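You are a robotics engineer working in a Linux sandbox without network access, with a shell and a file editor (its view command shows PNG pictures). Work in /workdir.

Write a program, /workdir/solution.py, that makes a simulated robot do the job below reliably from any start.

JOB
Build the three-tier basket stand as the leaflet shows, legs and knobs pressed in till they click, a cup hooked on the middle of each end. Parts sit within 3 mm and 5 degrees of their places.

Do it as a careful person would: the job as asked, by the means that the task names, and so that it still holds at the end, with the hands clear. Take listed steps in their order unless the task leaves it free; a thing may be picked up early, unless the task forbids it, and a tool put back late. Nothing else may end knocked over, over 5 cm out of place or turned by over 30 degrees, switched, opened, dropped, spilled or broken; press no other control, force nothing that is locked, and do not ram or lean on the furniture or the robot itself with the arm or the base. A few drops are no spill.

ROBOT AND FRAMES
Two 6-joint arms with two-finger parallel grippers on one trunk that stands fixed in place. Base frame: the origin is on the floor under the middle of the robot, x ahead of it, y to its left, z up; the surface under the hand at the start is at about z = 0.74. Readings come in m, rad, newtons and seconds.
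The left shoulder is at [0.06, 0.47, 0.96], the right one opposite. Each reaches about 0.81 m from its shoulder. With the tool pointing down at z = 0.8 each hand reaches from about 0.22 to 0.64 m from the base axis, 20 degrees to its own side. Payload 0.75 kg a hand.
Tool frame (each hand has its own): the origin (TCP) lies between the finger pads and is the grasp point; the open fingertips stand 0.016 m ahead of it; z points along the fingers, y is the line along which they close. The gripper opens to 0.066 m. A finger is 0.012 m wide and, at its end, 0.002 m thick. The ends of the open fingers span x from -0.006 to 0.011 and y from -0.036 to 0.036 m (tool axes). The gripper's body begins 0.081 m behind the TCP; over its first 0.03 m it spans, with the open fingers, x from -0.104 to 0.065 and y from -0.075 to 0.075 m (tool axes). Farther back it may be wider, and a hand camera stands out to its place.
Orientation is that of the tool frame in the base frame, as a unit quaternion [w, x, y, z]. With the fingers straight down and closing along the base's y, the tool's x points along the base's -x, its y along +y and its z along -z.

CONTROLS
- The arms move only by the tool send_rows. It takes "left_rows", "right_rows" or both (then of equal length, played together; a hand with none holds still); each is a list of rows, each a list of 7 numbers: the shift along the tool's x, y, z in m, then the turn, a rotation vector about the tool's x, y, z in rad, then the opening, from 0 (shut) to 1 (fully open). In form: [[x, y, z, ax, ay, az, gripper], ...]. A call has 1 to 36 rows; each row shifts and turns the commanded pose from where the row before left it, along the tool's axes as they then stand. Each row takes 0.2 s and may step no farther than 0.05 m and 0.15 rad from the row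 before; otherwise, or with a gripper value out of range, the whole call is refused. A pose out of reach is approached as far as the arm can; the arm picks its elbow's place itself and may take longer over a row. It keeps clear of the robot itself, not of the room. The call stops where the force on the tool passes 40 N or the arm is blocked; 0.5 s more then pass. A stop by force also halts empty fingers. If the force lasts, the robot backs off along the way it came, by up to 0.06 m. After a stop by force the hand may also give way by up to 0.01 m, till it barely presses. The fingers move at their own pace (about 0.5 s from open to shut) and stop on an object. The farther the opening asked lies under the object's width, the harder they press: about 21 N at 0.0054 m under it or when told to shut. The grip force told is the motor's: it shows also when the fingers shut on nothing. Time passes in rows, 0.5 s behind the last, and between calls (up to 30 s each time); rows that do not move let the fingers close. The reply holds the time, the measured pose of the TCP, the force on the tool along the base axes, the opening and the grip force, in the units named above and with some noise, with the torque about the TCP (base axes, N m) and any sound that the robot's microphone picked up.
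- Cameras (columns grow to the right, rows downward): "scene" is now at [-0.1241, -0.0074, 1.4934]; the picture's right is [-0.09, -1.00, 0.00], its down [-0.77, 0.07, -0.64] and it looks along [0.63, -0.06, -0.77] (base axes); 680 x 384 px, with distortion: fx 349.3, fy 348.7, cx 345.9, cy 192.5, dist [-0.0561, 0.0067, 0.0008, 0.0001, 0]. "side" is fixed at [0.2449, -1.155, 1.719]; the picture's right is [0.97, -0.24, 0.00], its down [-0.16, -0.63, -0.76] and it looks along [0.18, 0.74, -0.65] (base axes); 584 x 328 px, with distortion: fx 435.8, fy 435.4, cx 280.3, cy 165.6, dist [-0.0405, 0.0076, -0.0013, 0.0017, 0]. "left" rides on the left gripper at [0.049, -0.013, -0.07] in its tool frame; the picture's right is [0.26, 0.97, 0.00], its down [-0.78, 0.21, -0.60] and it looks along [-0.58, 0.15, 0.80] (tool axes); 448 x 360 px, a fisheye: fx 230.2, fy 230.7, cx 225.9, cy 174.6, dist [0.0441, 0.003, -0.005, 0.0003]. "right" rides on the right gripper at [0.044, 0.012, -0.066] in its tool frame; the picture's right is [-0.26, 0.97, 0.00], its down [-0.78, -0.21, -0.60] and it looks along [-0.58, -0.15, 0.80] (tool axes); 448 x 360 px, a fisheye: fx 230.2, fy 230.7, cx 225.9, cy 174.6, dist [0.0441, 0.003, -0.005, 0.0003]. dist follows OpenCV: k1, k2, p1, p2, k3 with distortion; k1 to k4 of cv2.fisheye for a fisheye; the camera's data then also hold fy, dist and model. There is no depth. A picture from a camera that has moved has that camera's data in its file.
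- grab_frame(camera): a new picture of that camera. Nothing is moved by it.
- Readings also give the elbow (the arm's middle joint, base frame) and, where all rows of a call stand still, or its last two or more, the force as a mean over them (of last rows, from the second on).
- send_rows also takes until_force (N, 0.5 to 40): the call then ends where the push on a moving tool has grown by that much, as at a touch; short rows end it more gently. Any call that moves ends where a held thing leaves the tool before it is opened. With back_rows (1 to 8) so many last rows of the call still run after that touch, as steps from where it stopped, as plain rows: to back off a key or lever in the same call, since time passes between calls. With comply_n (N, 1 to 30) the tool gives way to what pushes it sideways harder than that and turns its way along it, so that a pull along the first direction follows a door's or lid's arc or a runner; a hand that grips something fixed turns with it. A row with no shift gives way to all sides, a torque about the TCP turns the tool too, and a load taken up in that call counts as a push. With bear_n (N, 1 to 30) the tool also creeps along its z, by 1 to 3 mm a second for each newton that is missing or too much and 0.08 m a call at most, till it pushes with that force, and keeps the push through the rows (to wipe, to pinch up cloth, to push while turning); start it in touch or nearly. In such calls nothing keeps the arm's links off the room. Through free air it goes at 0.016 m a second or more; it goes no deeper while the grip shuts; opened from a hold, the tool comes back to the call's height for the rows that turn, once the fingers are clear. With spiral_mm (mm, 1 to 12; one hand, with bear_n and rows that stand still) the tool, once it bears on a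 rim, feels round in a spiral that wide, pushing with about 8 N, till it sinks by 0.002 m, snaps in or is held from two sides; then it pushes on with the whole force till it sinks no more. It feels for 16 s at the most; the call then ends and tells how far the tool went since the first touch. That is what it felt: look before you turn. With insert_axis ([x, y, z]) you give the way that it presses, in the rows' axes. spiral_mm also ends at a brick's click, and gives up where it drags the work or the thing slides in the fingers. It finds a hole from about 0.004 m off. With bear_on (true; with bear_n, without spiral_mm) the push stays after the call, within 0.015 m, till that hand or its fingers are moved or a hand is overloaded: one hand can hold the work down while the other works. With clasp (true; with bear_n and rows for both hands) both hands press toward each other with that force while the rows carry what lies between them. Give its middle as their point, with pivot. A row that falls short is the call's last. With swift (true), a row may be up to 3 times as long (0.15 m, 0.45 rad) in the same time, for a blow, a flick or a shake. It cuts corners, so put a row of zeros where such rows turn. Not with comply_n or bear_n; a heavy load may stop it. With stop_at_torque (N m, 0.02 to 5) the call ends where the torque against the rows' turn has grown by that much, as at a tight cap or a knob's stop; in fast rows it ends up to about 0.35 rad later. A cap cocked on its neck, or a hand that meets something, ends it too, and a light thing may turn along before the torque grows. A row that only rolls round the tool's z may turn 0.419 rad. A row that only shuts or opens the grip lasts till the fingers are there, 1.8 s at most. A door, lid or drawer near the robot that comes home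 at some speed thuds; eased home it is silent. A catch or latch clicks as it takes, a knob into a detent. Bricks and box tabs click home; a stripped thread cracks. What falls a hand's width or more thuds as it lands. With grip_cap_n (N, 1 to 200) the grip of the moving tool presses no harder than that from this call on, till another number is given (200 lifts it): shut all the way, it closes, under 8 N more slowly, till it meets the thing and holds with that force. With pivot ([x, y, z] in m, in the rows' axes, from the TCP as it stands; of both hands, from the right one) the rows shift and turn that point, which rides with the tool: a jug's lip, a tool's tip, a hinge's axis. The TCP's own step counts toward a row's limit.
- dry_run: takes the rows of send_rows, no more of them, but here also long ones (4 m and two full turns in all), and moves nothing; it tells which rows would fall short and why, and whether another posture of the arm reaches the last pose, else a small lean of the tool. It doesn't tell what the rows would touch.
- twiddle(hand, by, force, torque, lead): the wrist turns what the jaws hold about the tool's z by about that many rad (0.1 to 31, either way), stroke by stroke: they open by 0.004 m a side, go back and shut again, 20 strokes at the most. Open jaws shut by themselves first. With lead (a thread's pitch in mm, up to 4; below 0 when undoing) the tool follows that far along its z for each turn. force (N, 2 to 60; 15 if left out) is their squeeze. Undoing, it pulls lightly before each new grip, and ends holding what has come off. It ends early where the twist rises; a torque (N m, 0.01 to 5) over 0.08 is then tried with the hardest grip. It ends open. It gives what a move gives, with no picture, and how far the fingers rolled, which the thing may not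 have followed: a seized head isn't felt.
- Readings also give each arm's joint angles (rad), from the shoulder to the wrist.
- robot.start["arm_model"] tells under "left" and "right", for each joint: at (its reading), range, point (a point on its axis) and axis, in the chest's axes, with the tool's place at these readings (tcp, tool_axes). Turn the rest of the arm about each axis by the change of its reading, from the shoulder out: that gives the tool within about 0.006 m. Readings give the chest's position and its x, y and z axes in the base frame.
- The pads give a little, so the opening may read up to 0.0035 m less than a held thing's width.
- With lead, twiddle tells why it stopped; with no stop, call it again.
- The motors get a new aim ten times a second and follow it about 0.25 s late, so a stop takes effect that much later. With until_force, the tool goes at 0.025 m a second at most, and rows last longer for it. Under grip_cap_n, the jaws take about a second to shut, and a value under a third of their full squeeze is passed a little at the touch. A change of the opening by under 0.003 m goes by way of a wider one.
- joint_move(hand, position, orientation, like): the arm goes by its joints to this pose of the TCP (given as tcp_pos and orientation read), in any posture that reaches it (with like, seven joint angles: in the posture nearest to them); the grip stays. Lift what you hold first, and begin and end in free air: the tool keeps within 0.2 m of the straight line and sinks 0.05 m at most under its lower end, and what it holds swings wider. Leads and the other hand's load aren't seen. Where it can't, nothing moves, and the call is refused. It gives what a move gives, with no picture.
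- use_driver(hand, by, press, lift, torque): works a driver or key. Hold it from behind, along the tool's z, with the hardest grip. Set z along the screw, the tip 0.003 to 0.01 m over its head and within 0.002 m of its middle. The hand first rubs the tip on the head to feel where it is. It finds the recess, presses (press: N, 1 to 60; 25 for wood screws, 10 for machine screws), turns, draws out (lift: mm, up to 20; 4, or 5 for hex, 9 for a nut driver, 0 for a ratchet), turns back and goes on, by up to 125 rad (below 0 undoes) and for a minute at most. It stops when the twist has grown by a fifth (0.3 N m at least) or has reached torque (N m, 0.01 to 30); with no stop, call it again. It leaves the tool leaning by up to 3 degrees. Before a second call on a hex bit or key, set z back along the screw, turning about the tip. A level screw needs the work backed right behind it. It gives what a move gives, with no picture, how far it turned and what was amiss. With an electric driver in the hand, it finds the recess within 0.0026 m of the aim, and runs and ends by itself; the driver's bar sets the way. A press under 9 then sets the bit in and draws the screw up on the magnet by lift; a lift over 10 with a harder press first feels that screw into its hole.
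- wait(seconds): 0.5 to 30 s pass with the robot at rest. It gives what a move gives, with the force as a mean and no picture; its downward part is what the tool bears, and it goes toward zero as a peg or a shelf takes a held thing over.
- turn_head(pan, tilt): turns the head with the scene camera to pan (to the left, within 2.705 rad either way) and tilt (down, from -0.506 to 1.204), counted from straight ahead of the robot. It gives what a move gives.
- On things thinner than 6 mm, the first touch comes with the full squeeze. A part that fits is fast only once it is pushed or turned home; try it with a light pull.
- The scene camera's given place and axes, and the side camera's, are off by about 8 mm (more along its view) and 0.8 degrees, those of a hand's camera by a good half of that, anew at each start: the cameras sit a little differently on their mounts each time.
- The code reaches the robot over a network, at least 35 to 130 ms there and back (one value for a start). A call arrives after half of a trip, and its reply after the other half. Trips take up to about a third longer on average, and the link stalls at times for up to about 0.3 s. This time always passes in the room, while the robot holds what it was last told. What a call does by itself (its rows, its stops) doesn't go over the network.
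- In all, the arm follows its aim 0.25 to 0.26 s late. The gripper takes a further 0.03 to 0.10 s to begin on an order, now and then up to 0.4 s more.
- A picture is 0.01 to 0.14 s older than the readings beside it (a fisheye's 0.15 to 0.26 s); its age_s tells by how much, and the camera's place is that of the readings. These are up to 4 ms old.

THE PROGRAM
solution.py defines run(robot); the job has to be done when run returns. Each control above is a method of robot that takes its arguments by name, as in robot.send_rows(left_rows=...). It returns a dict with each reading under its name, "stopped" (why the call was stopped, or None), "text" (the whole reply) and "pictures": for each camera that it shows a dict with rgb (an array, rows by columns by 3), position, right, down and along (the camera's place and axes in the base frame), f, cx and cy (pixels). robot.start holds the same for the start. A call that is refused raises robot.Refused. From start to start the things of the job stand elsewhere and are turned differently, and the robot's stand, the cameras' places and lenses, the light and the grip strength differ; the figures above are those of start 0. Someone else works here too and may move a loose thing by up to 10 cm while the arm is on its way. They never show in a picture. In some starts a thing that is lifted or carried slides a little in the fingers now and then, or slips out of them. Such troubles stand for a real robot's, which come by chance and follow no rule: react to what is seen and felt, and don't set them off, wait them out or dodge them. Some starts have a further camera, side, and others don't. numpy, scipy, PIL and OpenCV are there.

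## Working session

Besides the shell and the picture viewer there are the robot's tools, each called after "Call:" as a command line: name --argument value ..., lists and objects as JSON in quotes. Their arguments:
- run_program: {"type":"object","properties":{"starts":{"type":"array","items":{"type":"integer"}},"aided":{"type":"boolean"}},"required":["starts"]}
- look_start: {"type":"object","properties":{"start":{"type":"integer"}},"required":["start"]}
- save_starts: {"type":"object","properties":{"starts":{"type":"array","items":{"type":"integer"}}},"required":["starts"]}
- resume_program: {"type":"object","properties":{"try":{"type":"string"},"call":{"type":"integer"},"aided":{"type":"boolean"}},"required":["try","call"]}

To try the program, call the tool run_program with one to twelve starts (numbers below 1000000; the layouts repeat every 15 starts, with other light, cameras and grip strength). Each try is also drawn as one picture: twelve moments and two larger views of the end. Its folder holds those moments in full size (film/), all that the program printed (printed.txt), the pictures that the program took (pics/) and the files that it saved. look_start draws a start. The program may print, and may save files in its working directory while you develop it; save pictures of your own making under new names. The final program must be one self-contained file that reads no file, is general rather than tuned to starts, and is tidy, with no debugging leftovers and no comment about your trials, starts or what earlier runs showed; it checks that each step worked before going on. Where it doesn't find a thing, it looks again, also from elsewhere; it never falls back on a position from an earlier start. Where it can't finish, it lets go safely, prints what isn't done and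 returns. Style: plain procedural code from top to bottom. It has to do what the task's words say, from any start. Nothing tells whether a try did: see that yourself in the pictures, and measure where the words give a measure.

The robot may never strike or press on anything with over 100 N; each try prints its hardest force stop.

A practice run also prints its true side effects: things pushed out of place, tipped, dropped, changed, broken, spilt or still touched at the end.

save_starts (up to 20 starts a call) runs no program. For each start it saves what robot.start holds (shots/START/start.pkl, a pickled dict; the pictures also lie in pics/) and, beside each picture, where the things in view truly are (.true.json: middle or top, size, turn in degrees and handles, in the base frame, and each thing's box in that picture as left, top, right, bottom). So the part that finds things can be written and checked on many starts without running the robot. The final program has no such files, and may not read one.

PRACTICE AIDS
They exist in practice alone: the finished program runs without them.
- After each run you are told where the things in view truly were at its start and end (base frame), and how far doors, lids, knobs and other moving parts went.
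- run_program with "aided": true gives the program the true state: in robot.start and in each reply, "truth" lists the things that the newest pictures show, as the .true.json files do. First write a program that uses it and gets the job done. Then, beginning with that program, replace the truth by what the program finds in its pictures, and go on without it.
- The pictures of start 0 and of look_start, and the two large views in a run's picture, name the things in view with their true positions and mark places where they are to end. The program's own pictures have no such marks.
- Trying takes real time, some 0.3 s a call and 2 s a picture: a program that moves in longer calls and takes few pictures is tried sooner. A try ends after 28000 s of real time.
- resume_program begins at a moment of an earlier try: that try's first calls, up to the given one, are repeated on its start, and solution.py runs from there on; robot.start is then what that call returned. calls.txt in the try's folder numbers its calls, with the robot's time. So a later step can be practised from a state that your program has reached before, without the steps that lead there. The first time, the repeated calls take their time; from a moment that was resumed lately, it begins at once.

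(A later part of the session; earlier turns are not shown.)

```bash
cd /workdir && cat src/e_plan.py
```

```text
# ---------------------------------------------------------------- the parts and the room

LEG_LENGTH, PEG_LENGTH, TIER = 0.086, 0.012, 0.095
CUP_HALF, CUP_HEIGHT, HOOK_REACH = np.array([0.0175, 0.025]), 0.045, 0.0255
BOUNDS = {"leg": ([-0.01, -0.01, 0], [0.01, 0.01, LEG_LENGTH]), "knob": ([-0.01, -0.01, 0], [0.01, 0.01, 0.03]),
          "cup": ([-CUP_HALF[0], -CUP_HALF[1], 0], [HOOK_REACH, CUP_HALF[1], CUP_HEIGHT]),
          "basket": ([*-HALF, 0], [*HALF, RIM]), "holder": ([-0.012, -0.012, 0], [0.012, 0.012, 0.013])}

parts = []
baskets = {}
scenery = []

MAP_STEP = 0.003
MAP = np.stack(np.meshgrid(np.arange(0.16, 0.86, MAP_STEP), np.arange(-0.74, 0.74, MAP_STEP), indexing="ij"), -1)
bench = SimpleNamespace(top=TABLE_HEIGHT + MAT_THICKNESS, table=None, mat=np.ones(MAP.shape[:2], bool))


def map_cell(P):
    cell = np.clip(np.round((P[..., :2] - MAP[0, 0]) / MAP_STEP).astype(int), 0, np.subtract(MAP.shape[:2], 1))
    return cell[..., 0], cell[..., 1]


def ground(P):
    """The height of the mat or the table under places."""
    return bench.top - MAT_THICKNESS * ~bench.mat[map_cell(P)]


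def floor_under(P):
    """The height of what lies open from above at places: the table, the mat or a basket's floor."""
    height = ground(P)
    for M in (b.pose for b in baskets.values() if b.pose is not None):
        inside = (np.abs((P[..., :2] - M[:2, 3]) @ M[:2, :2]) < WALL).all(-1)
        height = np.where(inside, np.maximum(height, M[2, 3] + GRID_HEIGHT), height)
    return height


def lattice(low, high, step):
    axes = [np.linspace(a, b, 1 + int(np.ceil((b - a) / step))) for a, b in zip(low, high)]
    return np.stack(np.meshgrid(*axes), -1).reshape(-1, 3)


def balls(centres, radius):
    return np.c_[centres, np.full(len(centres), radius)]


def open_box(half, height, step):
    P = lattice([*-half, 0.002], [*half, height - 0.002], step)
    return balls(P[(P[:, 2] < 0.003) | np.any(np.abs(P[:, :2]) > half - 1e-4, axis=1)], 0.002)


BALLS = {"leg": balls(lattice([0, 0, 0.008], [0, 0, 0.078], 0.008), 0.009),
         "knob": balls(lattice([0, 0, 0.008], [0, 0, 0.021], 0.008), 0.01),
         "cup": np.vstack([open_box(CUP_HALF - 0.002, CUP_HEIGHT, 0.01),
                           balls(lattice([0.023, -0.01, 0.03], [0.023, 0.01, 0.042], 0.007), 0.003)]),
         "basket": np.vstack([open_box(WALL, RIM, 0.011), balls(TUBES - 0.007 * EZ, 0.008)]),
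         "holder": balls(lattice([-0.005, -0.005, 0.008], [0.005, 0.005, 0.008], 0.01), 0.0055)}


DECK_FRONT, DECK_TOP = 0.185, 0.84
ROBOT_BODY = np.vstack([balls(lattice([0, -0.55, 0], [0, 0.55, 0], 0.02) + [DECK_FRONT - 0.03, 0, DECK_TOP - 0.03], 0.03),
                        balls([[0.06, -0.47, 0.89], [0.06, 0.47, 0.89]], 0.13)])


def new_part(kind, pose, colour=None):
    part = SimpleNamespace(kind=kind, pose=pose, colour=colour, name=(colour + " " if colour else "") + kind, fitted=False)
    parts.append(part)
    return part


def placed(shape, pose):
    return np.c_[app(pose, shape[:, :3]), shape[:, 3]]


def known(*without):
    """The parts that are in no hand and whose places are known."""
    left_out = list(without) + [arm.held for arm in arms.values()]
    return [p for p in parts if p.pose is not None and not any(p is x for x in left_out)]


def obstacles(*without):
    """Balls that cover what stands in the room."""
    return np.vstack([ROBOT_BODY] + scenery + [placed(BALLS[p.kind], p.pose) for p in known(*without)])


def spacing(some, others):
    """The least gap between two sets of balls; below zero where they overlap."""
    return (cdist(some[:, :3], others[:, :3]) - some[:, 3:] - others[:, 3]).min()


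def box(low, high):
    """The six planes of a box; a point's height over the highest is its distance."""
    return np.c_[np.vstack([np.eye(3), -np.eye(3)]), np.r_[np.negative(high), low]]


def box_corners(low, high):
    return np.array(list(itertools.product(*zip(low, high))), float)


def finger(opening, s):
    planes = np.array([[1, 0, 0.2, -0.0122], [-1, 0, 0.35, -0.0067], [0, s, 0.42, -0.0082 - opening / 2],
                       [0, -s, 0, opening / 2], [0, 0, 1, -0.015], [0, 0, -1, -0.081]])
    return planes / np.linalg.norm(planes[:, :3], axis=1, keepdims=True)


HAND_BOXES = [([-0.104, -0.075, -0.125], [0.065, 0.075, -0.081]), ([0.03, -0.025, -0.081], [0.06, 0.025, -0.06]),
              ([-0.045, -0.045, -0.24], [0.045, 0.045, -0.125])]
HAND_PLANES = [box(*b) for b in HAND_BOXES]
HAND_CORNERS = np.vstack([box_corners(*b) for b in HAND_BOXES])
BODY_MARGIN = 0.004
CUP_BOXES = [([*-CUP_HALF, 0], [*CUP_HALF, CUP_HEIGHT]), ([0, -0.014, 0.03], [HOOK_REACH, 0.014, CUP_HEIGHT])]


def clearance(M, opening, room, load=None):
    """How far the hand at a true pose stays from the room; load is a held part and its pose in the tool."""
    P = app(inv(M), room[:, :3])
    near = np.abs(P + [0, 0, 0.06]).max(1) - room[:, 3] < (0.21 if load is None or load[0].kind != "basket" else 0.33)
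    P, radius = np.c_[P[near], np.ones(near.sum())], room[near, 3]
    shapes = [finger(opening, 1), finger(opening, -1)] + [p + [0, 0, 0, -BODY_MARGIN] for p in HAND_PLANES]
    corners = [HAND_CORNERS, box_corners([-0.002, -opening / 2, 0.015], [0.01, opening / 2, 0.015])]
    if load is not None:
        shapes += [box(*bounds) @ inv(load[1]) for bounds in (CUP_BOXES if load[0].kind == "cup" else [BOUNDS[load[0].kind]])]
        corners.append(app(load[1], box_corners(*BOUNDS[load[0].kind])))
    corners = app(M, np.vstack(corners))
    heights = corners[:, 2] - np.where(corners[:, 0] < DECK_FRONT, DECK_TOP, ground(corners))
    return ((np.array(shapes) @ P.T).max(1) - radius).min(initial=heights.min())


def arm_balls(arm, M):
    """Balls that cover an arm whose tool has the true pose M."""
    points = chain(arm, ik(arm, M))[1]
    return np.vstack([balls(np.linspace(points[2], points[3], 7), 0.05), balls(np.linspace(points[3], M[:3, 3], 6), 0.05),
                      balls(app(M, HAND_CORNERS[:8] * [0.7, 0.7, 1]), 0.04)])


def surroundings(arm):
    """Balls that cover the room and the other arm with its load."""
    partner, M = other(arm), true_pose(other(arm))
    load = [] if partner.held is None else [placed(BALLS[partner.held.kind], M @ partner.in_hand)]
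    return np.vstack([obstacles(), arm_balls(partner, M)] + load)


def load_of(arm):
    return None if arm.held is None else (arm.held, arm.in_hand)


# ---------------------------------------------------------------- planning

PAD, FINGERTIP, NAIL, NAIL_END = np.array([[0.003, 0, 0], [0.004, 0, 0.0095], [0.004, 0, 0.011], [0.007, 0, 0.0135]])


def new_grasp(point, azimuth, tilt, width, opening, cost, at=PAD, rough=False):
    """A grasp: the tool's pose in the part's frame, the width held, and the opening with which to come and go.

    A rough one is good only for carrying a fallen part into the open.
    """
    R = pointing(azimuth, tilt)
    return SimpleNamespace(pose=frame(R, point - R @ at), at=at, width=width, opening=opening, cost=cost, rough=rough)


def askew_grasp(azimuth, tilt):
    """A rough grasp of a lying knob from any side."""
    askew = abs(np.sin(azimuth))
    grasp = new_grasp(np.array([0.0197 - 0.0047 * askew ** 3, 0, 0.001]), azimuth, tilt, 0.02 + 0.01 * askew,
                      0.032 + 0.012 * askew, 1 + 0.5 * abs(np.sin(2 * azimuth)), NAIL, True)
    grasp.pose = frame(rot_y(-np.pi / 2)) @ grasp.pose
    return grasp


ACROSS, ALONG = (-np.pi / 2, np.pi / 2), (0, np.pi)
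GRASPS = {
    "leg": [new_grasp(0.052 * EZ, 0, t, 0.016, 0.034, abs(t - 0.5)) for t in np.arange(0.2, 1.11, 0.1)]
    + [new_grasp(0.052 * EZ, 0, t, 0.016, 0.03, 1.5, NAIL) for t in np.arange(0.8, 1.61, 0.1)]
    + [new_grasp(z * EZ, 0, s * t, 0.02, 0.026, 2 + 20 * abs(z - 0.043), NAIL, True)
       for z in (0.006, 0.024, 0.043, 0.064, 0.079) for s in (-1, 1) for t in np.linspace(0.6, 2.54, 9)],
    "knob": [new_grasp(0.0197 * EZ, 0, t, 0.02, 0.038, 0.5 * abs(t - 0.4), FINGERTIP) for t in np.arange(0, 1.61, 0.1)]
    + [new_grasp(0.0197 * EZ, 0, t, 0.02, 0.034, 1.2, FINGERTIP) for t in (-1.5, -1.3, -1.1, -0.9, -0.7)]
    + [new_grasp(0.018 * EZ, 0, s * t, 0.02, 0.032, 1.5, NAIL, True) for s in (-1, 1) for t in (1.9, 2.2, 2.5, 2.8)]
    + [askew_grasp(a, t) for a in np.arange(16) * np.pi / 8 for t in (0, 0.35, 0.65, 0.8, 0.95)],
    "basket": [new_grasp([x, s * WALL[1], 0.027], a, t, 0.0027, 0.026, 6 * abs(x) + 0.3 * t)
               for x in (-0.05, -0.025, 0, 0.025, 0.05) for s in (-1, 1) for a in ALONG for t in (0, 0.2, 0.4, 0.6)]
    + [new_grasp([s * WALL[0], y, 0.027], a, t, 0.0027, 0.026, 0.3 + 6 * abs(y) + 0.3 * t)
       for y in (-0.02, 0, 0.02) for s in (-1, 1) for a in ACROSS for t in (0, 0.2, 0.4, 0.6)],
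    "cup": [new_grasp([-0.004 * t * np.cos(a), 0, 0.033], a, t, 0.05, 0.066, 0.3 * t)
            for a in ALONG for t in (0, 0.2, 0.4, 0.6, 0.8, 0.95, 1.1)]
    + [new_grasp([0.004, -0.006 * t * np.sin(a), 0.036], a, t, 0.043, 0.06, 0.3 + 0.3 * abs(t) + (t < 0), FINGERTIP)
       for a in ACROSS for t in (-0.7, -0.6, -0.5, 0, 0.2, 0.4, 0.5, 0.6, 0.7, 0.8, 0.95, 1.1)]
    + [new_grasp([0, 0, 0.025], a, t, width, 0.066, 2, FINGERTIP) for azimuths, width in ((ALONG, 0.05), (ACROSS, 0.036))
       for a in azimuths for t in (-2.7, -2.3, -1.9, -1.5, -1.1, 1.0, 1.3, 1.45, 1.6, 2.0, 2.4, 2.75, 3.1)],
}
SPINS = {"leg": 36, "knob": 36, "basket": 2, "cup": 1}


def strain(arm, M):
    """How awkward a true pose is for an arm; infinite if it is out of reach."""
    q = ik(arm, M)
    room = np.minimum(q - LOWEST, HIGHEST - q)
    if room.min() < 0:
        return np.inf
    return 0.25 * q[3] ** 2 + 0.03 * q[5] ** 2 + np.exp(-room / 0.12).sum()


def backed(M, distance):
    return moved(M, -distance * M[:3, 2])


def best_stance(arm, part, grasp, pose, room):
    """The cost and the part's pose, of all that look alike, at which a grasp is easiest."""
    count, best = SPINS[part.kind], (np.inf, None)
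    if grasp.rough and lean(pose) < 0.5:
        return best
    alike = pose @ np.array([frame(rot_z(2 * np.pi * k / count)) for k in range(count)])
    tools = alike @ grasp.pose
    upright = np.flatnonzero((tools[:, 2, 2] < 0.1) & (abs(tools[:, 2, 1]) < 0.5))
    for cost, k in sorted((strain(arm, tools[k]) + 3 * abs(tools[k, 2, 1]), k) for k in upright):
        if cost >= best[0]:
            break
        M = tools[k]
        ways = [M, backed(M, 0.025), backed(M, 0.05), moved(M, 0.025 * EZ)]
        if clearance(M, grasp.opening, room) > 0.001:
            free = min(clearance(W, grasp.opening, room) for W in ways)
            cost = max(strain(arm, W) for W in ways) + 3 * abs(M[2, 1]) + 3 * np.exp(-free / 0.003)
            if free > 0.001 and cost < best[0]:
                best = cost, alike[k]
    return best


def holds(part):
    """Each hand with each grasp of a part."""
    return [SimpleNamespace(arm=arm, grasp=grasp, cost=grasp.cost, stance=None)
            for arm in arms.values() for grasp in GRASPS[part.kind]]


def present_hold(arm):
    grasp = SimpleNamespace(pose=inv(arm.in_hand), opening=arm.grasp.opening, rough=arm.grasp.rough)
    return SimpleNamespace(arm=arm, grasp=grasp, cost=0, stance=None)


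def serving(choices, part, pose, room):
    """Those of some holds that serve at a pose of the part too, the easiest first. Each keeps its first stance."""
    found = []
    for c in choices:
        cost, stance = best_stance(c.arm, part, c.grasp, pose, room)
        if stance is not None:
            stance = stance if c.stance is None else c.stance
            found.append(SimpleNamespace(arm=c.arm, grasp=c.grasp, cost=c.cost + cost, stance=stance))
    return sorted(found, key=lambda c: c.cost)


def free_way(arm, path, room, ends, margin):
    """Whether a way keeps the margin from the room; less will do near ends that have less."""
    for a, b in zip(path, path[1:]):
        for q in np.linspace(a, b, 2 + int(np.abs(b - a).max() / 0.035))[1:]:
            M = true_pose(arm, q)
            wanted = min(least + 0.25 * np.linalg.norm(M[:3, 3] - place) for place, least in ends)
            if clearance(M, arm.opening, room, load_of(arm)) < min(wanted, margin):
                return False
    return True


def plan_way(arm, goal):
    """Joint angles that lead through free air to the goal's, or None."""
    room, ends, detours = surroundings(arm), [], []
    for q in (arm.q, goal):
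        M = true_pose(arm, q)
        ends.append((M[:3, 3], clearance(M, arm.opening, room, load_of(arm)) - 0.004))
        inward = unit((arm.shoulder - M[:3, 3]) * [1, 1, 0])
        stops = [moved(M, up * EZ + back * inward) for up in (0, 0.04, 0.09, 0.15, 0.23, 0.3) for back in (0, 0.05, 0.12, 0.2)]
        stops += [backed(M, 0.06), moved(backed(M, 0.06), 0.1 * EZ), frame(pointing(heading(-inward), 0.7), M[:3, 3] + 0.2 * EZ)]
        detours.append([q] + [readings(arm, stop) for stop in stops[1:] if reachable(arm, stop)])
    narrowest = np.clip(min(ends[0][1], ends[1][1]) + 0.003, -0.002, 0.003)
    for margin in (0.022, 0.012, 0.005, narrowest) if ends[1][1] > -0.006 else ():
        outs = [q for q in detours[0] if free_way(arm, [arm.q, q], room, ends, margin)]
        ins = [q for q in detours[1] if free_way(arm, [q, goal], room, ends, margin)]
        paths = [[arm.q, a, b, goal] for a in outs for b in ins]
        for path in sorted(paths, key=lambda p: np.linalg.norm(np.diff(p, axis=0) * [1, 1, 1, 0.3, 0.5, 0.2], axis=1).sum()):
            if free_way(arm, path[1:3], room, ends, margin):
                return [b for a, b in zip(path, path[1:]) if np.any(a != b)]
    return None


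def go_to(arm, M):
    """Moves the tool round whatever is in the way to a true pose. False if there is no way."""
    goal = readings(arm, M)
    path = plan_way(arm, goal) if reachable(arm, M) else None
    if path is not None:
        follow(arm, path or [goal])
    return path is not None


def travel(arm, M):
    if not go_to(arm, M):
        raise Setback("the %s hand finds no free way" % arm.name)


def park(arm):
    rest = frame(pointing(arm.side * 0.3, 0), [0.33, -arm.side * 0.45, 1.05])
    if apart(true_pose(arm), rest) > 0.03:
        travel(arm, rest)


def seat(basket, corner):
    """The pose of a leg or knob in a basket's tube."""
    return basket.pose @ frame(p=TUBES[corner] - PEG_LENGTH * EZ)


def empty_corners(basket):
    return [c for c in range(4) if all(apart(p.pose, seat(basket, c)) > 0.005 for p in parts if p.fitted)]


def hanger(basket, end):
    """The pose of a cup that hangs on the middle of a basket's end."""
    return basket.pose @ frame(rot_z(np.pi * (end > 0)), [end * (HALF[0] + CUP_HALF[0] + 0.0005), 0, RIM - 0.0428])
```

```bash
cd /workdir && cat src/g_look.py
```

```text
# ---------------------------------------------------------------- looking

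def view_pose(arm, point, azimuth, tilt, distance, roll=0.0):
    """The tool's pose at which its camera sees a point just clear of the fingers."""
    R = pointing(azimuth, tilt, roll)
    return frame(R, point - R @ (arm.mount[:3, 3] + distance * np.array([-0.24, 0, 0.97])))


def views(arm, point, distances=(0.19, 0.24, 0.3, 0.36), square_to=np.zeros(3), flattest=0.95):
    """Free poses from which to look at a point, best of all square to a direction; the easiest first."""
    room, found = surroundings(arm), []
    for turn, tilt, distance in itertools.product((0, -0.5, 0.5, -1, 1), np.arange(0.15, flattest + 0.01, 0.2), distances):
        M = view_pose(arm, point, heading(point - arm.shoulder) + turn, tilt, distance)
        slant = abs(unit(point - (M @ arm.mount)[:3, 3]) @ square_to)
        cost = strain(arm, M) + 6 * distance + 0.5 * tilt + 0.2 * abs(turn) + 3 * slant
        if cost < np.inf and clearance(M, arm.opening, room, load_of(arm)) > 0.025:
            found.append((cost, M))
    return [M for _, M in sorted(found, key=lambda f: f[0])]


LEAFLET_LEAN, MAT_HALF = 0.47, np.array([0.15, 0.38])


def map_at(height):
    return np.dstack([MAP, height + np.zeros(MAP.shape[:2])])


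def disc(width):
    size = int(width / MAP_STEP) | 1
    return cv2.getStructuringElement(cv2.MORPH_ELLIPSE, (size, size))


def spot_basket(picture, colour, height):
    """The rough pose of a basket on the table, from its colour; or None."""
    rgb = picture["rgb"].reshape(-1, 3) + 1.0
    picture = balanced(picture, np.median(rgb / rgb.sum(1, keepdims=True), 0))
    P = app(inv(eye(picture)), map_at(height + RIM / 2))
    share = paint(picture, colour) / (picture["rgb"].max(2) + np.float32(10))
    mask = (pixels(share, project(picture, P)) > 0.28) & in_picture(picture, P, 0)
    mask = cv2.morphologyEx(cv2.morphologyEx(mask.astype(np.uint8), cv2.MORPH_CLOSE, disc(0.014)), cv2.MORPH_OPEN, disc(0.03))
    _, labels, stats, _ = cv2.connectedComponentsWithStats(mask)
    for k in 1 + np.argsort(-stats[1:, cv2.CC_STAT_AREA]):
        centre, size, angle = cv2.minAreaRect(MAP[labels == k].astype(np.float32))
        if 0.17 < max(size) < 0.27 and 0.11 < min(size) < 0.21:
            return frame(rot_z(np.radians(angle + 90 * (size[1] > size[0]))), [*centre, height])
    return None


def overhead(pictures, height, things):
    """Each picture laid on the map at a height, and where it sees the map."""
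    P = map_at(height).reshape(-1, 3)
    for picture in pictures:
        seen = np.linalg.norm(P - eye(picture)[:3, 3], axis=1) < 0.45
        seen[seen] = in_sight(picture, P[seen], things)
        rgb = pixels(picture["rgb"], project(picture, app(inv(eye(picture)), P)))
        yield rgb.reshape(MAP.shape[:2] + (3,)).astype(np.float32), seen.reshape(MAP.shape[:2])


def mat_colour(pictures):
    """The colour in which pictures show the grey mat round the front of the pink basket."""
    pink = baskets["pink"].pose
    outside = (np.abs(app(inv(pink), map_at(0))[..., :2]) - HALF).max(2)
    ring = (abs(outside - 0.035) < 0.02) & (MAP[..., 0] < pink[0, 3])
    layers = overhead(pictures, pink[2, 3], baskets.values())
    return np.median(np.vstack([rgb[seen & ring] for rgb, seen in layers] + [np.full((1, 3), 100)]), 0)


def warmth(rgb):
    return (rgb[..., 0] - rgb[..., 2]) / (rgb.max(2) + 10)


def filled(points):
    """The part of the map within the convex hull of some points."""
    planes = ConvexHull(points).equations
    return (MAP @ planes[:, :2].T + planes[:, 2]).max(2) < 0


def opened(mask, width):
    return cv2.morphologyEx(mask.astype(np.uint8), cv2.MORPH_OPEN, disc(width))


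def chart_mat(evidence):
    """Lays the mat where it covers the most grey and the least wood."""
    found, size = [], tuple((2 * MAT_HALF[::-1] / MAP_STEP).astype(int) | 1)
    for angle in np.arange(-0.2, 0.2, 0.005):
        P = MAP.mean((0, 1)) + (MAP - MAP.mean((0, 1))) @ rot_z(angle)[:2, :2].T
        merit = cv2.boxFilter(evidence[map_cell(P)], -1, size, borderType=cv2.BORDER_CONSTANT)
        found.append((merit.max(), angle, P.reshape(-1, 2)[merit.argmax()]))
    _, angle, centre = max(found, key=lambda f: f[0])
    bench.mat = (np.abs((MAP - centre) @ rot_z(angle)[:2, :2]) < MAT_HALF).all(2)


def chart_leaflet(sheet):
    """Notes the leaflet, which leans back from the front edge of the places that it hides."""
    def merit(line):
        depth = sheet @ rot_z(line[0])[:2, 0] - line[1]
        return (abs(depth - 0.005) < 0.005).sum() - (abs(depth + 0.005) < 0.005).sum()

    lines = [(a, d) for a in np.arange(-0.5, 0.5, 0.02)
             for d in np.percentile(sheet @ rot_z(a)[:2, 0], 1) + np.arange(-3, 8) * 0.003]
    angle, distance = max(lines, key=merit)
    foot = frame(rot_z(angle)) @ frame(p=[distance, 0, bench.top - MAT_THICKNESS])
    depth, along = ((sheet - foot[:2, 3]) @ foot[:2, :2]).T
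    left, right = np.percentile(along[abs(depth - 0.012) < 0.012], [0.5, 99.5])
    P = lattice([0.012, left, 0], [0.17, right, 0.265], 0.012)
    under = P[:, 0] - 0.012 - P[:, 2] * np.tan(LEAFLET_LEAN)
    P = P[(under > -0.006) & ((under < 0.008) | (np.minimum(P[:, 1] - left, right - P[:, 1]) < 0.001))]
    scenery.append(balls(app(foot, P), 0.012))
    bench.table &= ~filled(app(foot, box_corners([0.006, left, 0], [0.5, right, 0]))[:, :2])


def chart_table(pictures):
    """Finds the table, the mat on it, and the leaflet behind the mat."""
    pink = baskets["pink"].pose
    bench.top = pink[2, 3]
    layers = [np.ma.array(warmth(rgb), mask=~seen) for rgb, seen in overhead(pictures, bench.top - 0.004, baskets.values())]
    tone = np.ma.median(np.ma.stack(layers), 0)
    wood = (tone > 0.26).filled(False)
    bench.table = filled(MAP[opened(wood, 0.04) > 0])
    plain = (abs(tone) < 0.2).filled(False) & bench.table
    chart_mat(plain.astype(np.float32) - wood)
    labels = cv2.connectedComponents(opened(plain & ~bench.mat & (MAP[..., 0] > pink[0, 3] + 0.1), 0.018))[1]
    sheet = MAP[labels == 1 + np.bincount(labels.ravel(), minlength=2)[1:].argmax()]
    if len(sheet) > 300:
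        chart_leaflet(sheet)


def whiteness(rgb):
    usual = cv2.medianBlur(np.maximum(rgb.min(2), 0.68 * rgb.max(2)).astype(np.uint8), 21)
    return (rgb.min(2) / (usual + 8.0) - 1.05) / 0.35


def blueness(rgb):
    return ((rgb[..., 2] - rgb[..., :2].max(2)) / (rgb.max(2) + 10) - 0.12) / 0.1


def brownness(rgb):
    return cv2.morphologyEx(warmth(rgb), cv2.MORPH_TOPHAT, disc(0.04)) / 0.3


def likely_spots(pictures, look, height, size, things):
    """Places at which most pictures show that look so high above the floor, the likeliest first."""
    total, count = np.zeros(MAP.shape[:2]), 0.7
    for rgb, seen in overhead(pictures, np.maximum(floor_under(MAP), bench.top) + height, things):
        total, count = total + np.clip(look(rgb), 0, 1) * seen, count + seen
    share = (total / count).astype(np.float32) ** 2
    votes = cv2.GaussianBlur(share, (0, 0), size / 4 / MAP_STEP) - cv2.GaussianBlur(share, (0, 0), size / MAP_STEP)
    peaks = (votes == cv2.dilate(votes, disc(size + 0.01))) & (votes > 0.015) & bench.table
    return MAP[peaks][np.argsort(-votes[peaks])]


def nearest_views(pictures, point, things, count=6):
    def distance(picture):
        return np.linalg.norm(eye(picture)[:3, 3] - point)

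    around = point + box_corners([-0.008] * 3, [0.008] * 3)
    return [p for p in sorted(pictures, key=distance) if distance(p) < 0.48 and in_sight(p, around, things).sum() > 4][:count]


def middle(kind, pose):
    return app(pose, np.mean(BOUNDS[kind], 0))


def resting(kind, R, xy, height):
    """The pose of a part that is turned by R and rests on a level surface, its middle over xy."""
    lowest = (SHAPES[kind].samples[:, 0] @ R[2]).min()
    return frame(R, [*(xy - (R @ np.mean(BOUNDS[kind], 0))[:2]), height - lowest])


HALF_TURNS = {"cup": frame(rot_z(np.pi)), "leg": frame(rot_y(np.pi), LEG_LENGTH * EZ), "knob": frame(rot_y(np.pi), 0.04 * EZ)}


def best_shift(pictures, kind, pose, things, steps):
    """The agreement and the pose of a part at the best of some steps from a pose."""
    poses = [pose] + [moved(pose, step) for step in steps]
    merits = agreement(pictures, kind, poses, things)
    return merits.max(), poses[merits.argmax()]


def level_steps(reach, step):
    return lattice([-reach, -reach, 0], [reach, reach, 0], step)


def colours_at(picture, P):
    return pixels(picture["rgb"], project(picture, app(inv(eye(picture)), P))).astype(float)


def paleness(pictures, inner):
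    """How much whiter some points look than what lies round them."""
    outer = (inner[:, None] + 0.025 * np.array([EX, -EX, EY, -EY])).reshape(-1, 3)
    return np.median([(np.percentile(colours_at(p, inner).min(1), 30) + 5) / (np.percentile(colours_at(p, outer).min(1), 65) + 5)
                      for p in pictures])


def likeness(pictures, kind, pose, things):
    """The agreement of pictures with a part at a pose; nothing if what they show there has another colour."""
    P = app(pose, BALLS[kind][len(BALLS[kind]) // 3:, :3])
    rgb = np.vstack([colours_at(p, P)[in_sight(p, P, things)] for p in pictures] + [np.zeros((0, 3))])
    if len(rgb) == 0:
        return 0
    if kind == "cup" and np.median(blueness(rgb[None])) < 0:
        return 0
    if kind in ("leg", "knob") and (np.median(np.ptp(rgb, axis=1) / (rgb.max(1) + 10)) > 0.29 or np.median(rgb.min(1)) < 40):
        return 0
    return agreement(pictures, kind, [pose], things)[0]


def seek(pictures, kind, pose, things):
    """The likeness and the pose of a part that stands upright about there."""
    pose = best_shift(pictures, kind, pose, things, level_steps(0.007, 0.0015))[1]
    pose = refine(pictures, kind, pose, things, [0.003] * 3 + [1e-5] * 3)
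    return (agreement(pictures, kind, [pose], things)[0] if kind == "holder" else likeness(pictures, kind, pose, things)), pose


def seek_turned(pictures, kind, poses, things):
    """The likeness and the pose of a part, from the rough poses that it may have."""
    reaches = (9, 6, 4) if kind == "cup" else (4, 3)
    tried = [refine(pictures[:3], kind, pose, things, [0.012, 0.012, 0.005, 0.1, 0.1, 0.3], reaches=reaches) for pose in poses]
    best = sorted(tried, key=lambda pose: -agreement(pictures[:3], kind, [pose], things)[0])[:2]
    best += [pose @ HALF_TURNS[kind] for pose in best]
    best = [refine(pictures, kind, pose, things, [0.006] * 3 + [0.1] * 3, reaches=(5, 3, 3, 2)) for pose in best]
    return max(((likeness(pictures, kind, pose, things), pose) for pose in best), key=lambda found: found[0])


def find_basket(colour, heights):
    """Looks round with the head for a basket. Gives its rough pose for each of the heights at which it could stand."""
    for arm in arms.values():
        park(arm)
    for pan in (0, 0.45, -0.45):
        note(robot.turn_head(pan=pan, tilt=0.88))
        note(robot.wait(seconds=0.5))
        picture = grab("scene")
        poses = [pose for pose in (spot_basket(picture, colour, height) for height in heights) if pose is not None]
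        if poses:
            return poses
    return []


def tour(arm, centre):
    """Poses from which a hand's camera sees its half of the table."""
    poses = []
    for x, y, tilt in ((-0.14, 0.44, -0.2), (0.08, 0.44, 0.25), (0.08, 0.22, 0.3), (-0.14, 0.22, -0.1), (-0.15, 0.02, 0.1)):
        point = centre + [x, -arm.side * y, 0]
        choices = [view_pose(arm, point, heading(point - arm.shoulder), tilt + more, 0.3) for more in (0, 0.15, 0.3, 0.45)]
        poses += [M for M in choices if strain(arm, M) < 0.6][:1]
    return poses


def varied_views(arm, point, count, chance):
    """Poses that see a point from all kinds of sides."""
    poses = []
    for _ in range(3000):
        M = view_pose(arm, point, heading(point - arm.shoulder) + chance.uniform(-0.9, 0.9), chance.uniform(-0.2, 0.8),
                      chance.uniform(0.19, 0.3), chance.uniform(-1, 1) * (1.3 if len(poses) % 2 else 0.3))
        corners = app(M, HAND_CORNERS)
        lowest, farthest = min(M[2, 3] - 0.015, corners[:, 2].min()), corners[:, 0].max()
        if strain(arm, M) < 1.2 and lowest > TABLE_HEIGHT + 0.14 and farthest < baskets["pink"].pose[0, 3] + 0.12:
            poses.append(M)
        if len(poses) == count:
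            break
    return poses


def trusted(sighting):
    """Whether enough of a basket was matched to rule out a slip along its grid."""
    if sighting is None or sighting.count[0] < 30:
        return False
    return sighting.count[1] > 0 or sighting.count[2] >= 4 or (baskets[sighting.colour].fitted and sighting.surprise < 0.005)


def measure_arms(chance):
    """Both hands look over the table; their pictures give the arms' errors and the baskets' places."""
    taken, centre = {name: [] for name in arms}, baskets["pink"].pose[:3, 3]
    for arm in arms.values():
        own = min((baskets["yellow"], baskets["green"]), key=lambda b: np.linalg.norm(b.pose[:3, 3] - arm.shoulder))
        arm.grey = np.ones(3)
        for M in varied_views(arm, own.pose[:3, 3], 2, chance) + tour(arm, centre) + varied_views(arm, centre, 7, chance):
            if go_to(arm, M):
                taken[arm.name].append(snap(arm))
        park(arm)
        if not taken[arm.name] or not find_mount(arm, taken[arm.name]):
            raise GiveUp("the %s camera doesn't show its fingers" % arm.name)
    for _ in range(2):
        for arm in arms.values():
            arm.grey = mat_colour(taken[arm.name])
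        pictures = [balanced(picture, arm.grey) for arm in arms.values() for picture in taken[arm.name]]
        sightings = [see_basket(p, b.colour, b.pose) for p in pictures for b in baskets.values()
                     if np.linalg.norm(eye(p)[:3, 3] - b.pose[:3, 3]) < 0.42]
        sightings = [s for s in sightings if trusted(s)]
        if any(sum(s.picture["hand"] == name for s in sightings) < 4 for name in arms):
            raise GiveUp("the hands' cameras don't see the baskets")
        calibrate(sightings)
    return pictures


# ---------------------------------------------------------------- finding the parts

FALLEN = {"leg": [rot_y(1.605), rot_y(1.15), rot_y(2.0)], "knob": [rot_y(t) for t in (np.pi / 2, 1.0, 2.05, 2.6, np.pi)],
          "cup": [rot_y(-np.pi / 2), rot(EX * np.pi / 2), rot(-EX * np.pi / 2), rot_y(1.31), rot_y(3.21)]}
SURE = 0.42


def floors_near(xy, reach):
    return np.unique(floor_under(xy + level_steps(reach, reach)[:, :2]))


def top_basket():
    return max((b for b in baskets.values() if b.fitted), key=lambda b: b.pose[2, 3])


def open_seats():
    return [seat(top_basket(), c) for c in empty_corners(top_basket())]


def possible(kind, pose):
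    """Whether a part at that pose would rest on something, and not lie in another."""
    if any(apart(pose, place) < 0.006 for place in open_seats()):
        return all(apart(pose, p.pose) > 0.01 for p in known())
    above = app(pose, SHAPES[kind].samples[:, 0])[:, 2].min() - floors_near(middle(kind, pose)[:2], 0.02)
    depth = -spacing(placed(BALLS[kind], pose), obstacles(*[p for p in parts if p.kind == "holder"]))
    sunk, overlap = (0.012, 0.003) if kind == "cup" else (0.006, 0.007)
    return np.any((above > -sunk) & (above < 0.012)) and depth < overlap


def standing_at(pictures, kind, xy):
    """Likenesses and poses of a part that may stand about there."""
    things, height = known(), floor_under(xy)
    pictures = nearest_views(pictures, middle(kind, resting(kind, np.eye(3), xy, height)), things)
    if kind == "cup":
        return [seek_turned(pictures, kind, [resting(kind, rot_z(a), xy, height) for a in np.arange(10) * np.pi / 5], things)]
    return [seek(pictures, kind, resting(kind, np.eye(3), xy, h), things) for h in floors_near(xy, 0.02)]


def fallen_at(pictures, kind, xy):
    """Likenesses and poses of a part that may have fallen over about there."""
    things, height = known(), floor_under(xy)
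    pictures = nearest_views(pictures, np.r_[xy, height + 0.015], things)
    if len(pictures) < 2:
        return []
    count, along = {"leg": (48, 0.032), "knob": (12, 0.008), "cup": (8, 0)}[kind]
    poses = [resting(kind, rot_z(a) @ R, xy, height) for R in FALLEN[kind] for a in np.arange(count) * 2 * np.pi / count]
    if kind != "cup":
        steps = lattice([-along, -0.008, 0], [along, 0.008, 0], 0.002)
        found = [best_shift(pictures[:3], kind, pose, things, steps @ rot_z(heading(pose[:3, 2])).T) for pose in poses]
        poses = [pose for _, pose in sorted(found, key=lambda f: -f[0])
                 if paleness(pictures[:3], app(pose, BALLS[kind][:, :3])) > 1.1][:4]
    return [seek_turned(pictures, kind, poses, things)] if poses else []


LOOKS = {"leg": (whiteness, 0.083, 0.012, 24), "cup": (blueness, 0.02, 0.045, 4), "knob": (whiteness, 0.024, 0.018, 14)}


def find_parts(pictures, fallen):
    """Seeks the parts whose places aren't known, if so told also as fallen over. True if none is missing."""
    for kind, (look, height, size, count) in LOOKS.items():
        missing = [p for p in parts if p.kind == kind and p.pose is None]
        if missing:
            screens = [p for p in known() if p.kind in ("basket", "cup")]
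            spots = likely_spots(pictures, look, height, size, screens)
            found = [f for xy in spots[:count] for f in standing_at(pictures, kind, xy)]
            if fallen:
                others = [p for p in known() if p.kind != "holder"]
                spots = likely_spots(pictures, look, min(height, 0.012), max(size, 0.018), others)
                found += [f for xy in spots[:count // 3 + 1] for f in fallen_at(pictures, kind, xy)]
                found += [seek(nearest_views(pictures, middle(kind, place), others), kind, place, others)
                          for place in open_seats() if kind != "cup"]
            log("found", kind, found)
            for score, pose in sorted(found, key=lambda f: 0.05 * (lean(f[1]) > 0.5) - f[0]):
                if missing and score > SURE and possible(kind, pose):
                    missing.pop().pose = pose
    return all(p.pose is not None for p in parts)


def find_holders(pictures):
    for xy in likely_spots(pictures, brownness, 0.01, 0.024, baskets.values())[:20]:
        legs = [p.pose for p in known() if p.kind == "leg" and np.linalg.norm(p.pose[:2, 3] - xy) < 0.012]
        score, pose = (1, legs[0]) if legs else max(standing_at(pictures, "holder", xy), key=lambda f: f[0])
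        if score > SURE and all(apart(p.pose, pose) > 0.02 for p in parts if p.kind == "holder"):
            new_part("holder", frame(p=[*pose[:2, 3], bench.top]))


def look_at(arm, point, count, **choice):
    """Pictures of a point from up to so many different places."""
    poses = []
    for M in views(arm, point, **choice):
        if len(poses) < count and all(apart(M, earlier) > 0.07 for earlier in poses) and go_to(arm, M):
            poses.append(M)
            yield snap(arm)


def inspect(part):
    """Takes a closer look at a part that was found again, to tell whether and how it lies there. Gives the pictures."""
    centre = middle(part.kind, part.pose)
    arm = min(arms.values(), key=lambda a: np.linalg.norm(a.shoulder - centre))
    park(other(arm))
    pictures = list(look_at(arm, centre, 4, distances=(0.15, 0.18, 0.22)))
    if len(nearest_views(pictures, centre, known(part))) > 1:
        pose, part.pose = part.pose, None
        found = standing_at(pictures, part.kind, centre[:2]) + fallen_at(pictures, part.kind, centre[:2])
        found.append(seek_turned(nearest_views(pictures, centre, known()), part.kind, [pose], known()))
        log("found", part.kind, found)
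        found = [(score - 0.03 * (lean(M) > 0.5), M) for score, M in found if score > SURE and possible(part.kind, M)]
        part.pose = max(found, key=lambda f: f[0], default=(0, None))[1]
    return pictures


def search(near, pictures=()):
    """Looks for the missing parts, first about a place and then all over the table."""
    pictures, centre = list(pictures), baskets["pink"].pose[:2, 3]
    arm = min(arms.values(), key=lambda a: np.linalg.norm(a.shoulder[:2] - near))
    rounds = [[(arm, near, 4)]]
    rounds += [[(a, centre + [x, -a.side * y], 1) for x in (-0.17, 0.0, 0.15) for y in (0.5, 0.33, 0.16)]
               + [(a, centre, 2), (a, centre - [0.15, 0], 2)] for a in (arm, other(arm))]
    for looks in rounds:
        for arm, xy, count in looks:
            park(other(arm))
            if arm.held is None:
                set_grip(arm, FULL_OPENING)
            pictures += look_at(arm, np.r_[xy, floor_under(xy)], count, distances=(0.24, 0.3, 0.36))
        missing = [p for p in parts if p.pose is None]
        find_parts(pictures, True)
        for part in missing:
            if part.pose is not None:
                pictures += inspect(part)
        if all(p.pose is not None for p in missing):
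            return
    raise GiveUp("a %s isn't to be found" % next(p.name for p in parts if p.pose is None))


def find_everything(chance):
    for colour in ("pink", "yellow", "green"):
        poses = find_basket(colour, [bench.top]) or find_basket(colour, [bench.top + 0.02, bench.top - 0.02])
        if not poses:
            raise GiveUp("the %s basket isn't to be seen" % colour)
        baskets[colour] = new_part("basket", poses[0], colour)
    pictures = measure_arms(chance)
    baskets["pink"].fitted = True
    chart_table(pictures)
    for kind in ["leg"] * 8 + ["knob"] * 4 + ["cup"] * 2:
        new_part(kind, None)
    complete = find_parts(pictures, False)
    find_holders(pictures)
    if not complete:
        search(baskets["pink"].pose[:2, 3] - [0.15, 0], pictures)


def survey():
    """Finds all that the job needs; begins afresh with other views if something stays unseen."""
    for attempt in range(3):
        try:
            for arm in arms.values():
                park(arm)
            for notes in (parts, baskets, scenery):
                notes.clear()
            return find_everything(np.random.default_rng(attempt))
        except (GiveUp, Setback) as trouble:
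            print("Again, since %s." % trouble)
    raise GiveUp("not everything is to be found")


def levelled(sighting):
    """The pose of a sighted basket; the level one that fits best, unless it plainly leans."""
    seen = eye(sighting.picture) @ sighting.pose
    if lean(seen) > 0.03:
        return seen
    noise = 2 * sighting.cov + np.diag([0.0003] * 3 + [0.003] * 3) ** 2
    scale = np.linalg.cholesky(np.linalg.inv(noise)).T
    loose = [0.01] * 3 + [1e-6] * 2 + [0.1]
    x = fit(lambda x: scale @ gap(inv(seen) @ level(seen) @ shift(x)), np.zeros(6), loose, rounds=2, soft=100)[0]
    return level(seen) @ shift(x)


def sight(arm, basket, guess, point=None):
    """A sighting of a basket by a hand's camera, or None. Looks twice if the stand seems to have jumped."""
    doubtful = None
    for picture in look_at(arm, middle("basket", guess) if point is None else point, 3):
        sighting = see_basket(picture, basket.colour, guess)
        if trusted(sighting):
            if doubtful is not None or not basket.fitted or sighting.surprise < 0.008:
                return sighting
            doubtful = sighting
    return doubtful


def shift_to(basket, pose):
    """Notes where a basket stands; the whole stand goes along with a basket of it."""
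    if pose[:3, 0] @ basket.pose[:3, 0] < 0:
        pose = pose @ frame(rot_z(np.pi))
    change = (level(pose) if basket.fitted else pose) @ inv(basket.pose)
    for part in [p for p in parts if p.fitted] if basket.fitted else [basket]:
        part.pose = change @ part.pose


def locate_basket(arm, basket, point=None):
    """Measures where a basket stands, if need be after a look with the head."""
    sighting = sight(arm, basket, basket.pose, point)
    heights = [basket.pose[2, 3]] if basket.fitted else [bench.top, top_basket().pose[2, 3] + TIER + 0.007, bench.top + 0.04]
    for pose in find_basket(basket.colour, heights) if sighting is None else ():
        shift_to(basket, pose)
        sighting = sight(arm, basket, basket.pose)
        if sighting is not None:
            break
    if sighting is None:
        raise Setback("the %s can't be made out" % basket.name)
    shift_to(basket, levelled(sighting))
```

```bash
cd /workdir && cat src/c_vision.py src/a_geometry.py
```

```text
# ---------------------------------------------------------------- pictures

def project(lens, P):
    x, y, z = np.moveaxis(np.asarray(P, float), -1, 0)
    k = lens["dist"]
    if lens["model"] == "fisheye":
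        r = np.hypot(x, y) + 1e-12
        t = np.arctan2(r, z)
        t2 = t * t
        s = t * (1 + t2 * (k[0] + t2 * (k[1] + t2 * (k[2] + t2 * k[3])))) / r
        u, v = x * s, y * s
    else:
        a, b = x / z, y / z
        r2 = a * a + b * b
        s = 1 + r2 * (k[0] + r2 * (k[1] + r2 * k[4]))
        u = a * s + 2 * k[2] * a * b + k[3] * (r2 + 2 * a * a)
        v = b * s + k[2] * (r2 + 2 * b * b) + 2 * k[3] * a * b
    return np.stack([lens["f"] * u + lens["cx"], lens["fy"] * v + lens["cy"]], -1)


def pixels(image, uv):
    """The image's values at fractional pixels."""
    flat = np.asarray(uv, np.float32).reshape(-1, 2)
    grid = np.pad(flat, ((0, -len(flat) % 256), (0, 0))).reshape(-1, 256, 2)
    out = cv2.remap(image, grid, None, cv2.INTER_LINEAR, borderMode=cv2.BORDER_REPLICATE)
    return out.reshape((-1,) + image.shape[2:])[:len(flat)].reshape(np.shape(uv)[:-1] + image.shape[2:])


def in_picture(picture, P, margin=6):
    uv = project(picture, P)
    height, width = picture["rgb"].shape[:2]
    return (P[..., 2] > 0.01) & np.all((uv > margin) & (uv < [width - margin, height - margin]), -1)


def paint(picture, colour):
    """How strongly each pixel has a basket's colour."""
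    r, g, b = np.moveaxis(picture["rgb"].astype(np.float32), 2, 0)
    return np.maximum(0, {"pink": np.minimum(r - g, 2.6 * (b - g) + 12), "yellow": np.minimum(r, g) - 1.55 * b,
                          "green": g - np.maximum(r, b)}[colour])


def grab(camera):
    return listen(robot.grab_frame(camera=camera))["pictures"][camera]


def balanced(picture, grey):
    """A picture without the colour cast that makes grey things look so."""
    return dict(picture, rgb=np.clip(picture["rgb"] * (grey.mean() / grey) + 0.5, 0, 255).astype(np.uint8))


def snap(arm):
    """A picture of the hand's camera, with the joint readings that belong to it."""
    picture = balanced(grab(arm.name), arm.grey)
    picture.update(hand=arm.name, q=ik(arm, camera_frame(picture) @ inv(arm.stated_mount)), opening=arm.opening)
    return picture


def eye(picture):
    """Where a picture was truly taken from."""
    if "eye" in picture:
        return picture["eye"]
    if "hand" not in picture:
        return camera_frame(picture)
    arm = arms[picture["hand"]]
    return true_pose(arm, picture["q"]) @ arm.mount


def edge_normals(lens, M, P, D):
    """Pixels of edge points P that run along D, and the normals of the edges there."""
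    uv = project(lens, app(M, P))
    along = unit(project(lens, app(M, P + D * 1e-4)) - uv)
    return uv, np.stack([-along[..., 1], along[..., 0]], -1)


def parabola_top(a, b, c):
    return np.clip(0.5 * (a - c) / (a - 2 * b + c - 1e-9), -1, 1)


def steepest(image, uv, n, reach):
    """How far along n the image rises most, and by how much."""
    s = np.arange(-reach - 1.5, reach + 1.6, 0.5)
    A = pixels(image, uv[:, None] + s[:, None] * n[:, None])
    rise = (A[:, 4:] - A[:, :-4] + A[:, 3:-1] - A[:, 1:-3]) / 3
    m, i = np.arange(len(uv)), rise[:, 1:-1].argmax(1) + 1
    return s[2:-2][i] + 0.5 * parabola_top(rise[m, i - 1], rise[m, i], rise[m, i + 1]), rise[m, i]


# ---------------------------------------------------------------- seeing baskets

RIM = 0.035
HALF = np.array([0.1005, 0.0705])
TUBES = np.array([[a * 0.091, b * 0.061, RIM] for a in (-1, 1) for b in (-1, 1)])
GRID, GRID_PITCH, GRID_HEIGHT = np.array([13, 10]), np.array([0.012263, 0.013026]), 0.0044
WALL = np.array([0.0986, 0.0686])
SLOT_ROWS = [(s * WALL[0] * EX + 0.0177 * EZ + np.outer(np.arange(8) - 3.5, 0.01102 * EY), EY) for s in (-1, 1)] + \
            [(s * WALL[1] * EY + 0.0177 * EZ + np.outer(np.arange(13) - 6, 0.01137 * EX), EX) for s in (-1, 1)]
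PATCH_STEP = 0.0006


def patch_grid(w, h):
    return np.meshgrid(np.arange(-w, w + 1) * PATCH_STEP, np.arange(-h, h + 1) * PATCH_STEP)


def stencil(w, h, distance):
    image = np.clip(distance(*patch_grid(w, h)) / PATCH_STEP + 0.5, 0, 1)
    return cv2.GaussianBlur(image.astype(np.float32), (0, 0), 1.1)


HOLE_STENCIL = stencil(10, 10, lambda x, y: np.maximum(abs(x), abs(y)) - 0.0031)
SLOT_STENCIL = stencil(9, 22, lambda x, y: np.maximum(abs(x) - 0.0027, abs(y) - 0.009))
TUBE_STENCIL = stencil(15, 15, lambda x, y: np.hypot(x, y) - 0.006)
TUBE_MASK = (np.hypot(*patch_grid(15, 15)) < 0.0085).astype(np.float32)


def floor_holes(extra=0):
    cells = np.mgrid[-extra:GRID[0] + extra, -extra:GRID[1] + extra].reshape(2, -1).T
    return cells, np.c_[(cells - (GRID - 1) / 2) * GRID_PITCH, np.full(len(cells), GRID_HEIGHT)]


def match(picture, image, M, centres, e1, e2, template, reach, mask=None, slant=0.3):
    """Seeks a flat mark near each centre; gives the numbers of those found and their pixels."""
    view = unit(inv(M)[:3, 3] - centres)
    tried = np.flatnonzero(in_picture(picture, app(M, centres)) & (abs(view @ np.cross(e1, e2)) > slant))
    if not len(tried):
        return tried, np.zeros((0, 2))
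    x, y = patch_grid(template.shape[1] // 2 + reach, template.shape[0] // 2 + reach)
    spread = (x[..., None] * e1 + y[..., None] * e2) @ M[:3, :3].T
    patches = pixels(image, project(picture, app(M, centres[tried])[:, None, None] + spread))
    score = cv2.matchTemplate(patches.reshape(-1, x.shape[1]), template, cv2.TM_CCOEFF_NORMED, mask=mask)
    k = 2 * reach + 1
    score = np.pad(np.nan_to_num(score, posinf=0, neginf=0), ((0, template.shape[0] - 1), (0, 0)))
    score = score.reshape(len(tried), -1, k)[:, :k]
    m = np.arange(len(tried))
    j, i = np.unravel_index(score.reshape(len(tried), -1).argmax(1), (k, k))
    good = (np.minimum(i, j) > 0) & (np.maximum(i, j) < k - 1) & (score[m, j, i] > 0.72) & (patches.std((1, 2)) > 2.5)
    m, i, j = m[good], i[good], j[good]
    a = i - reach + parabola_top(score[m, j, i - 1], score[m, j, i], score[m, j, i + 1])
    b = j - reach + parabola_top(score[m, j - 1, i], score[m, j, i], score[m, j + 1, i])
    found = centres[tried[m]] + PATCH_STEP * (a[:, None] * e1 + b[:, None] * e2)
    return tried[m], project(picture, app(M, found))


def basket_marks(picture, image, M, reach):
    """Floor holes (kind 0), tube mouths (1) and wall slots (2): places, pixels and kinds."""
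    sets = [(floor_holes()[1], EX, EY, HOLE_STENCIL, reach, None, 0.3), (TUBES, EX, EY, TUBE_STENCIL, reach + 1, TUBE_MASK, 0.3)]
    sets += [(centres, along, EZ, SLOT_STENCIL, reach, None, 0.5) for centres, along in SLOT_ROWS]
    found = [match(picture, image, M, *s) for s in sets]
    return (np.vstack([s[0][i] for s, (i, _) in zip(sets, found)]), np.vstack([uv for _, uv in found]),
            np.concatenate([np.full(len(i), min(n, 2)) for n, (i, _) in enumerate(found)]))


def pose_from_marks(picture, M, P, uv, sigma, soft=2.5, loose=(0.03,) * 3 + (0.1,) * 3):
    x, cov, r = fit(lambda x: ((project(picture, app(M @ shift(x), P)) - uv) / sigma).ravel(), np.zeros(6), loose, soft=soft)
    return M @ shift(x), cov, np.hypot(*r.reshape(-1, 2).T) < 3


def lock_on(picture, image, guess):
    """From a rough pose: grows a match of the floor's grid, then finds where the grid begins."""
    cells, holes = floor_holes(4)
    seeds = []
    for phase in itertools.product((0, 0.5), repeat=2):
        trial = guess @ frame(p=[*(phase * GRID_PITCH), 0])
        found = holes[match(picture, image, trial, holes, EX, EY, HOLE_STENCIL, 7)[0]]
        if len(found) >= 8:
            company = (np.linalg.norm(found[:, None] - found, axis=2) < 0.02).sum(1)
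            merit = company - 10 * np.linalg.norm(found - found.mean(0), axis=1)
            seeds.append((merit.max(), trial, found[merit.argmax()]))
    if not seeds:
        return None
    _, M, seed = max(seeds, key=lambda s: s[0])
    for radius in (0.02, 0.035, 0.06, 0.2):
        near = np.flatnonzero(np.linalg.norm(holes - seed, axis=1) < radius)
        i, uv = match(picture, image, M, holes[near], EX, EY, HOLE_STENCIL, 7 if radius < 0.05 else 5)
        if len(i) < 4:
            return None
        M, _, good = pose_from_marks(picture, M, holes[near[i]], uv, 0.35, soft=7)
    got = cells[near[i[good]]]
    shifts = np.mgrid[-4:5, -4:5].reshape(2, -1).T
    votes = np.array([np.all((got >= d) & (got < d + GRID), 1).sum() for d in shifts])
    trials = []
    for d, vote in zip(shifts, votes):
        if vote >= votes.max() - 2:
            trial = M @ frame(p=[*(d * GRID_PITCH), 0])
            kind = basket_marks(picture, image, trial, 3)[2]
            doubt = 4 * np.tanh((apart(trial, guess) / 0.012) ** 2)
            trials.append((vote + 6 * (kind == 1).sum() + 0.5 * (kind == 2).sum() - doubt, trial))
    return max(trials, key=lambda t: t[0])[1]


def see_basket(picture, colour, guess):
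    """A basket's pose in the camera's frame, from a guess of its pose in the room; or None."""
    image = paint(picture, colour)
    M = lock_on(picture, image, inv(eye(picture)) @ guess)
    if M is None:
        return None
    for reach in (5, 3):
        P, uv, kind = basket_marks(picture, image, M, reach)
        if len(P) < 10:
            return None
        M, cov, good = pose_from_marks(picture, M, P, uv, np.array([0.35, 0.3, 0.8])[kind, None])
    count = [int((good & (kind == k)).sum()) for k in range(3)]
    return SimpleNamespace(picture=picture, colour=colour, pose=M, cov=cov, count=count, surprise=apart(eye(picture) @ M, guess))
"""Builds the three-tier basket stand: legs, yellow basket, legs, green basket, knobs, cups."""
import itertools
from types import SimpleNamespace

import cv2
import numpy as np
from scipy.optimize import linear_sum_assignment
from scipy.spatial import ConvexHull
from scipy.spatial.distance import cdist
from scipy.spatial.transform import Rotation

# ---------------------------------------------------------------- geometry

EX, EY, EZ = np.eye(3)


class GiveUp(Exception):
    """A step can't be done."""


class Setback(Exception):
    """A step went wrong and may be tried again."""


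def rot(v):
    return cv2.Rodrigues(np.asarray(v, float))[0]


def rot_y(a):
    c, s = np.cos(a), np.sin(a)
    return np.array([[c, 0, s], [0, 1, 0], [-s, 0, c]])


def rot_z(a):
    c, s = np.cos(a), np.sin(a)
    return np.array([[c, -s, 0], [s, c, 0], [0, 0, 1]])


def frame(R=np.eye(3), p=(0, 0, 0)):
    M = np.eye(4)
    M[:3, :3], M[:3, 3] = R, p
    return M


def inv(M):
    return frame(M[:3, :3].T, -M[:3, :3].T @ M[:3, 3])


def app(M, P):
    return np.asarray(P) @ M[:3, :3].T + M[:3, 3]


def moved(M, v):
    return frame(M[:3, :3], M[:3, 3] + v)


def shift(x):
    """The frame of six numbers: a step and a rotation vector."""
    return frame(rot(x[3:6]), x[:3])


def gap(M):
    return np.r_[M[:3, 3], Rotation.from_matrix(M[:3, :3]).as_rotvec()]


def apart(A, B):
    return np.linalg.norm(A[:3, 3] - B[:3, 3])


def unit(v):
    return v / (np.linalg.norm(v, axis=-1, keepdims=True) + 1e-12)


def heading(v):
    return np.arctan2(v[1], v[0])


def level(M):
    return frame(rot_z(heading(M[:3, 0])), M[:3, 3])


def lean(M):
    return np.arccos(np.clip(M[2, 2], -1, 1))


def pointing(azimuth, tilt, roll=0.0):
    """Tool axes with the fingers tilted from straight down toward the azimuth."""
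    return rot_z(azimuth) @ rot_y(np.pi - tilt) @ rot_z(roll)


def fit(f, x, loose, rounds=6, soft=2.5):
    """Robust least squares. f gives residuals in sigmas, loose the sigmas of x about zero."""
    x = np.array(x, float)
    prior = np.diag(1 / np.asarray(loose, float) ** 2)
    for _ in range(rounds):
        r = f(x)
        J = np.array([(f(x + e) - r) / 1e-6 for e in np.eye(len(x)) * 1e-6]).T
        w = 1 / (1 + (r / soft) ** 2)
        H = J.T @ (J * w[:, None]) + prior
        x -= np.linalg.solve(H, J.T @ (w * r) + prior @ x)
    return x, np.linalg.inv(H), f(x)
```

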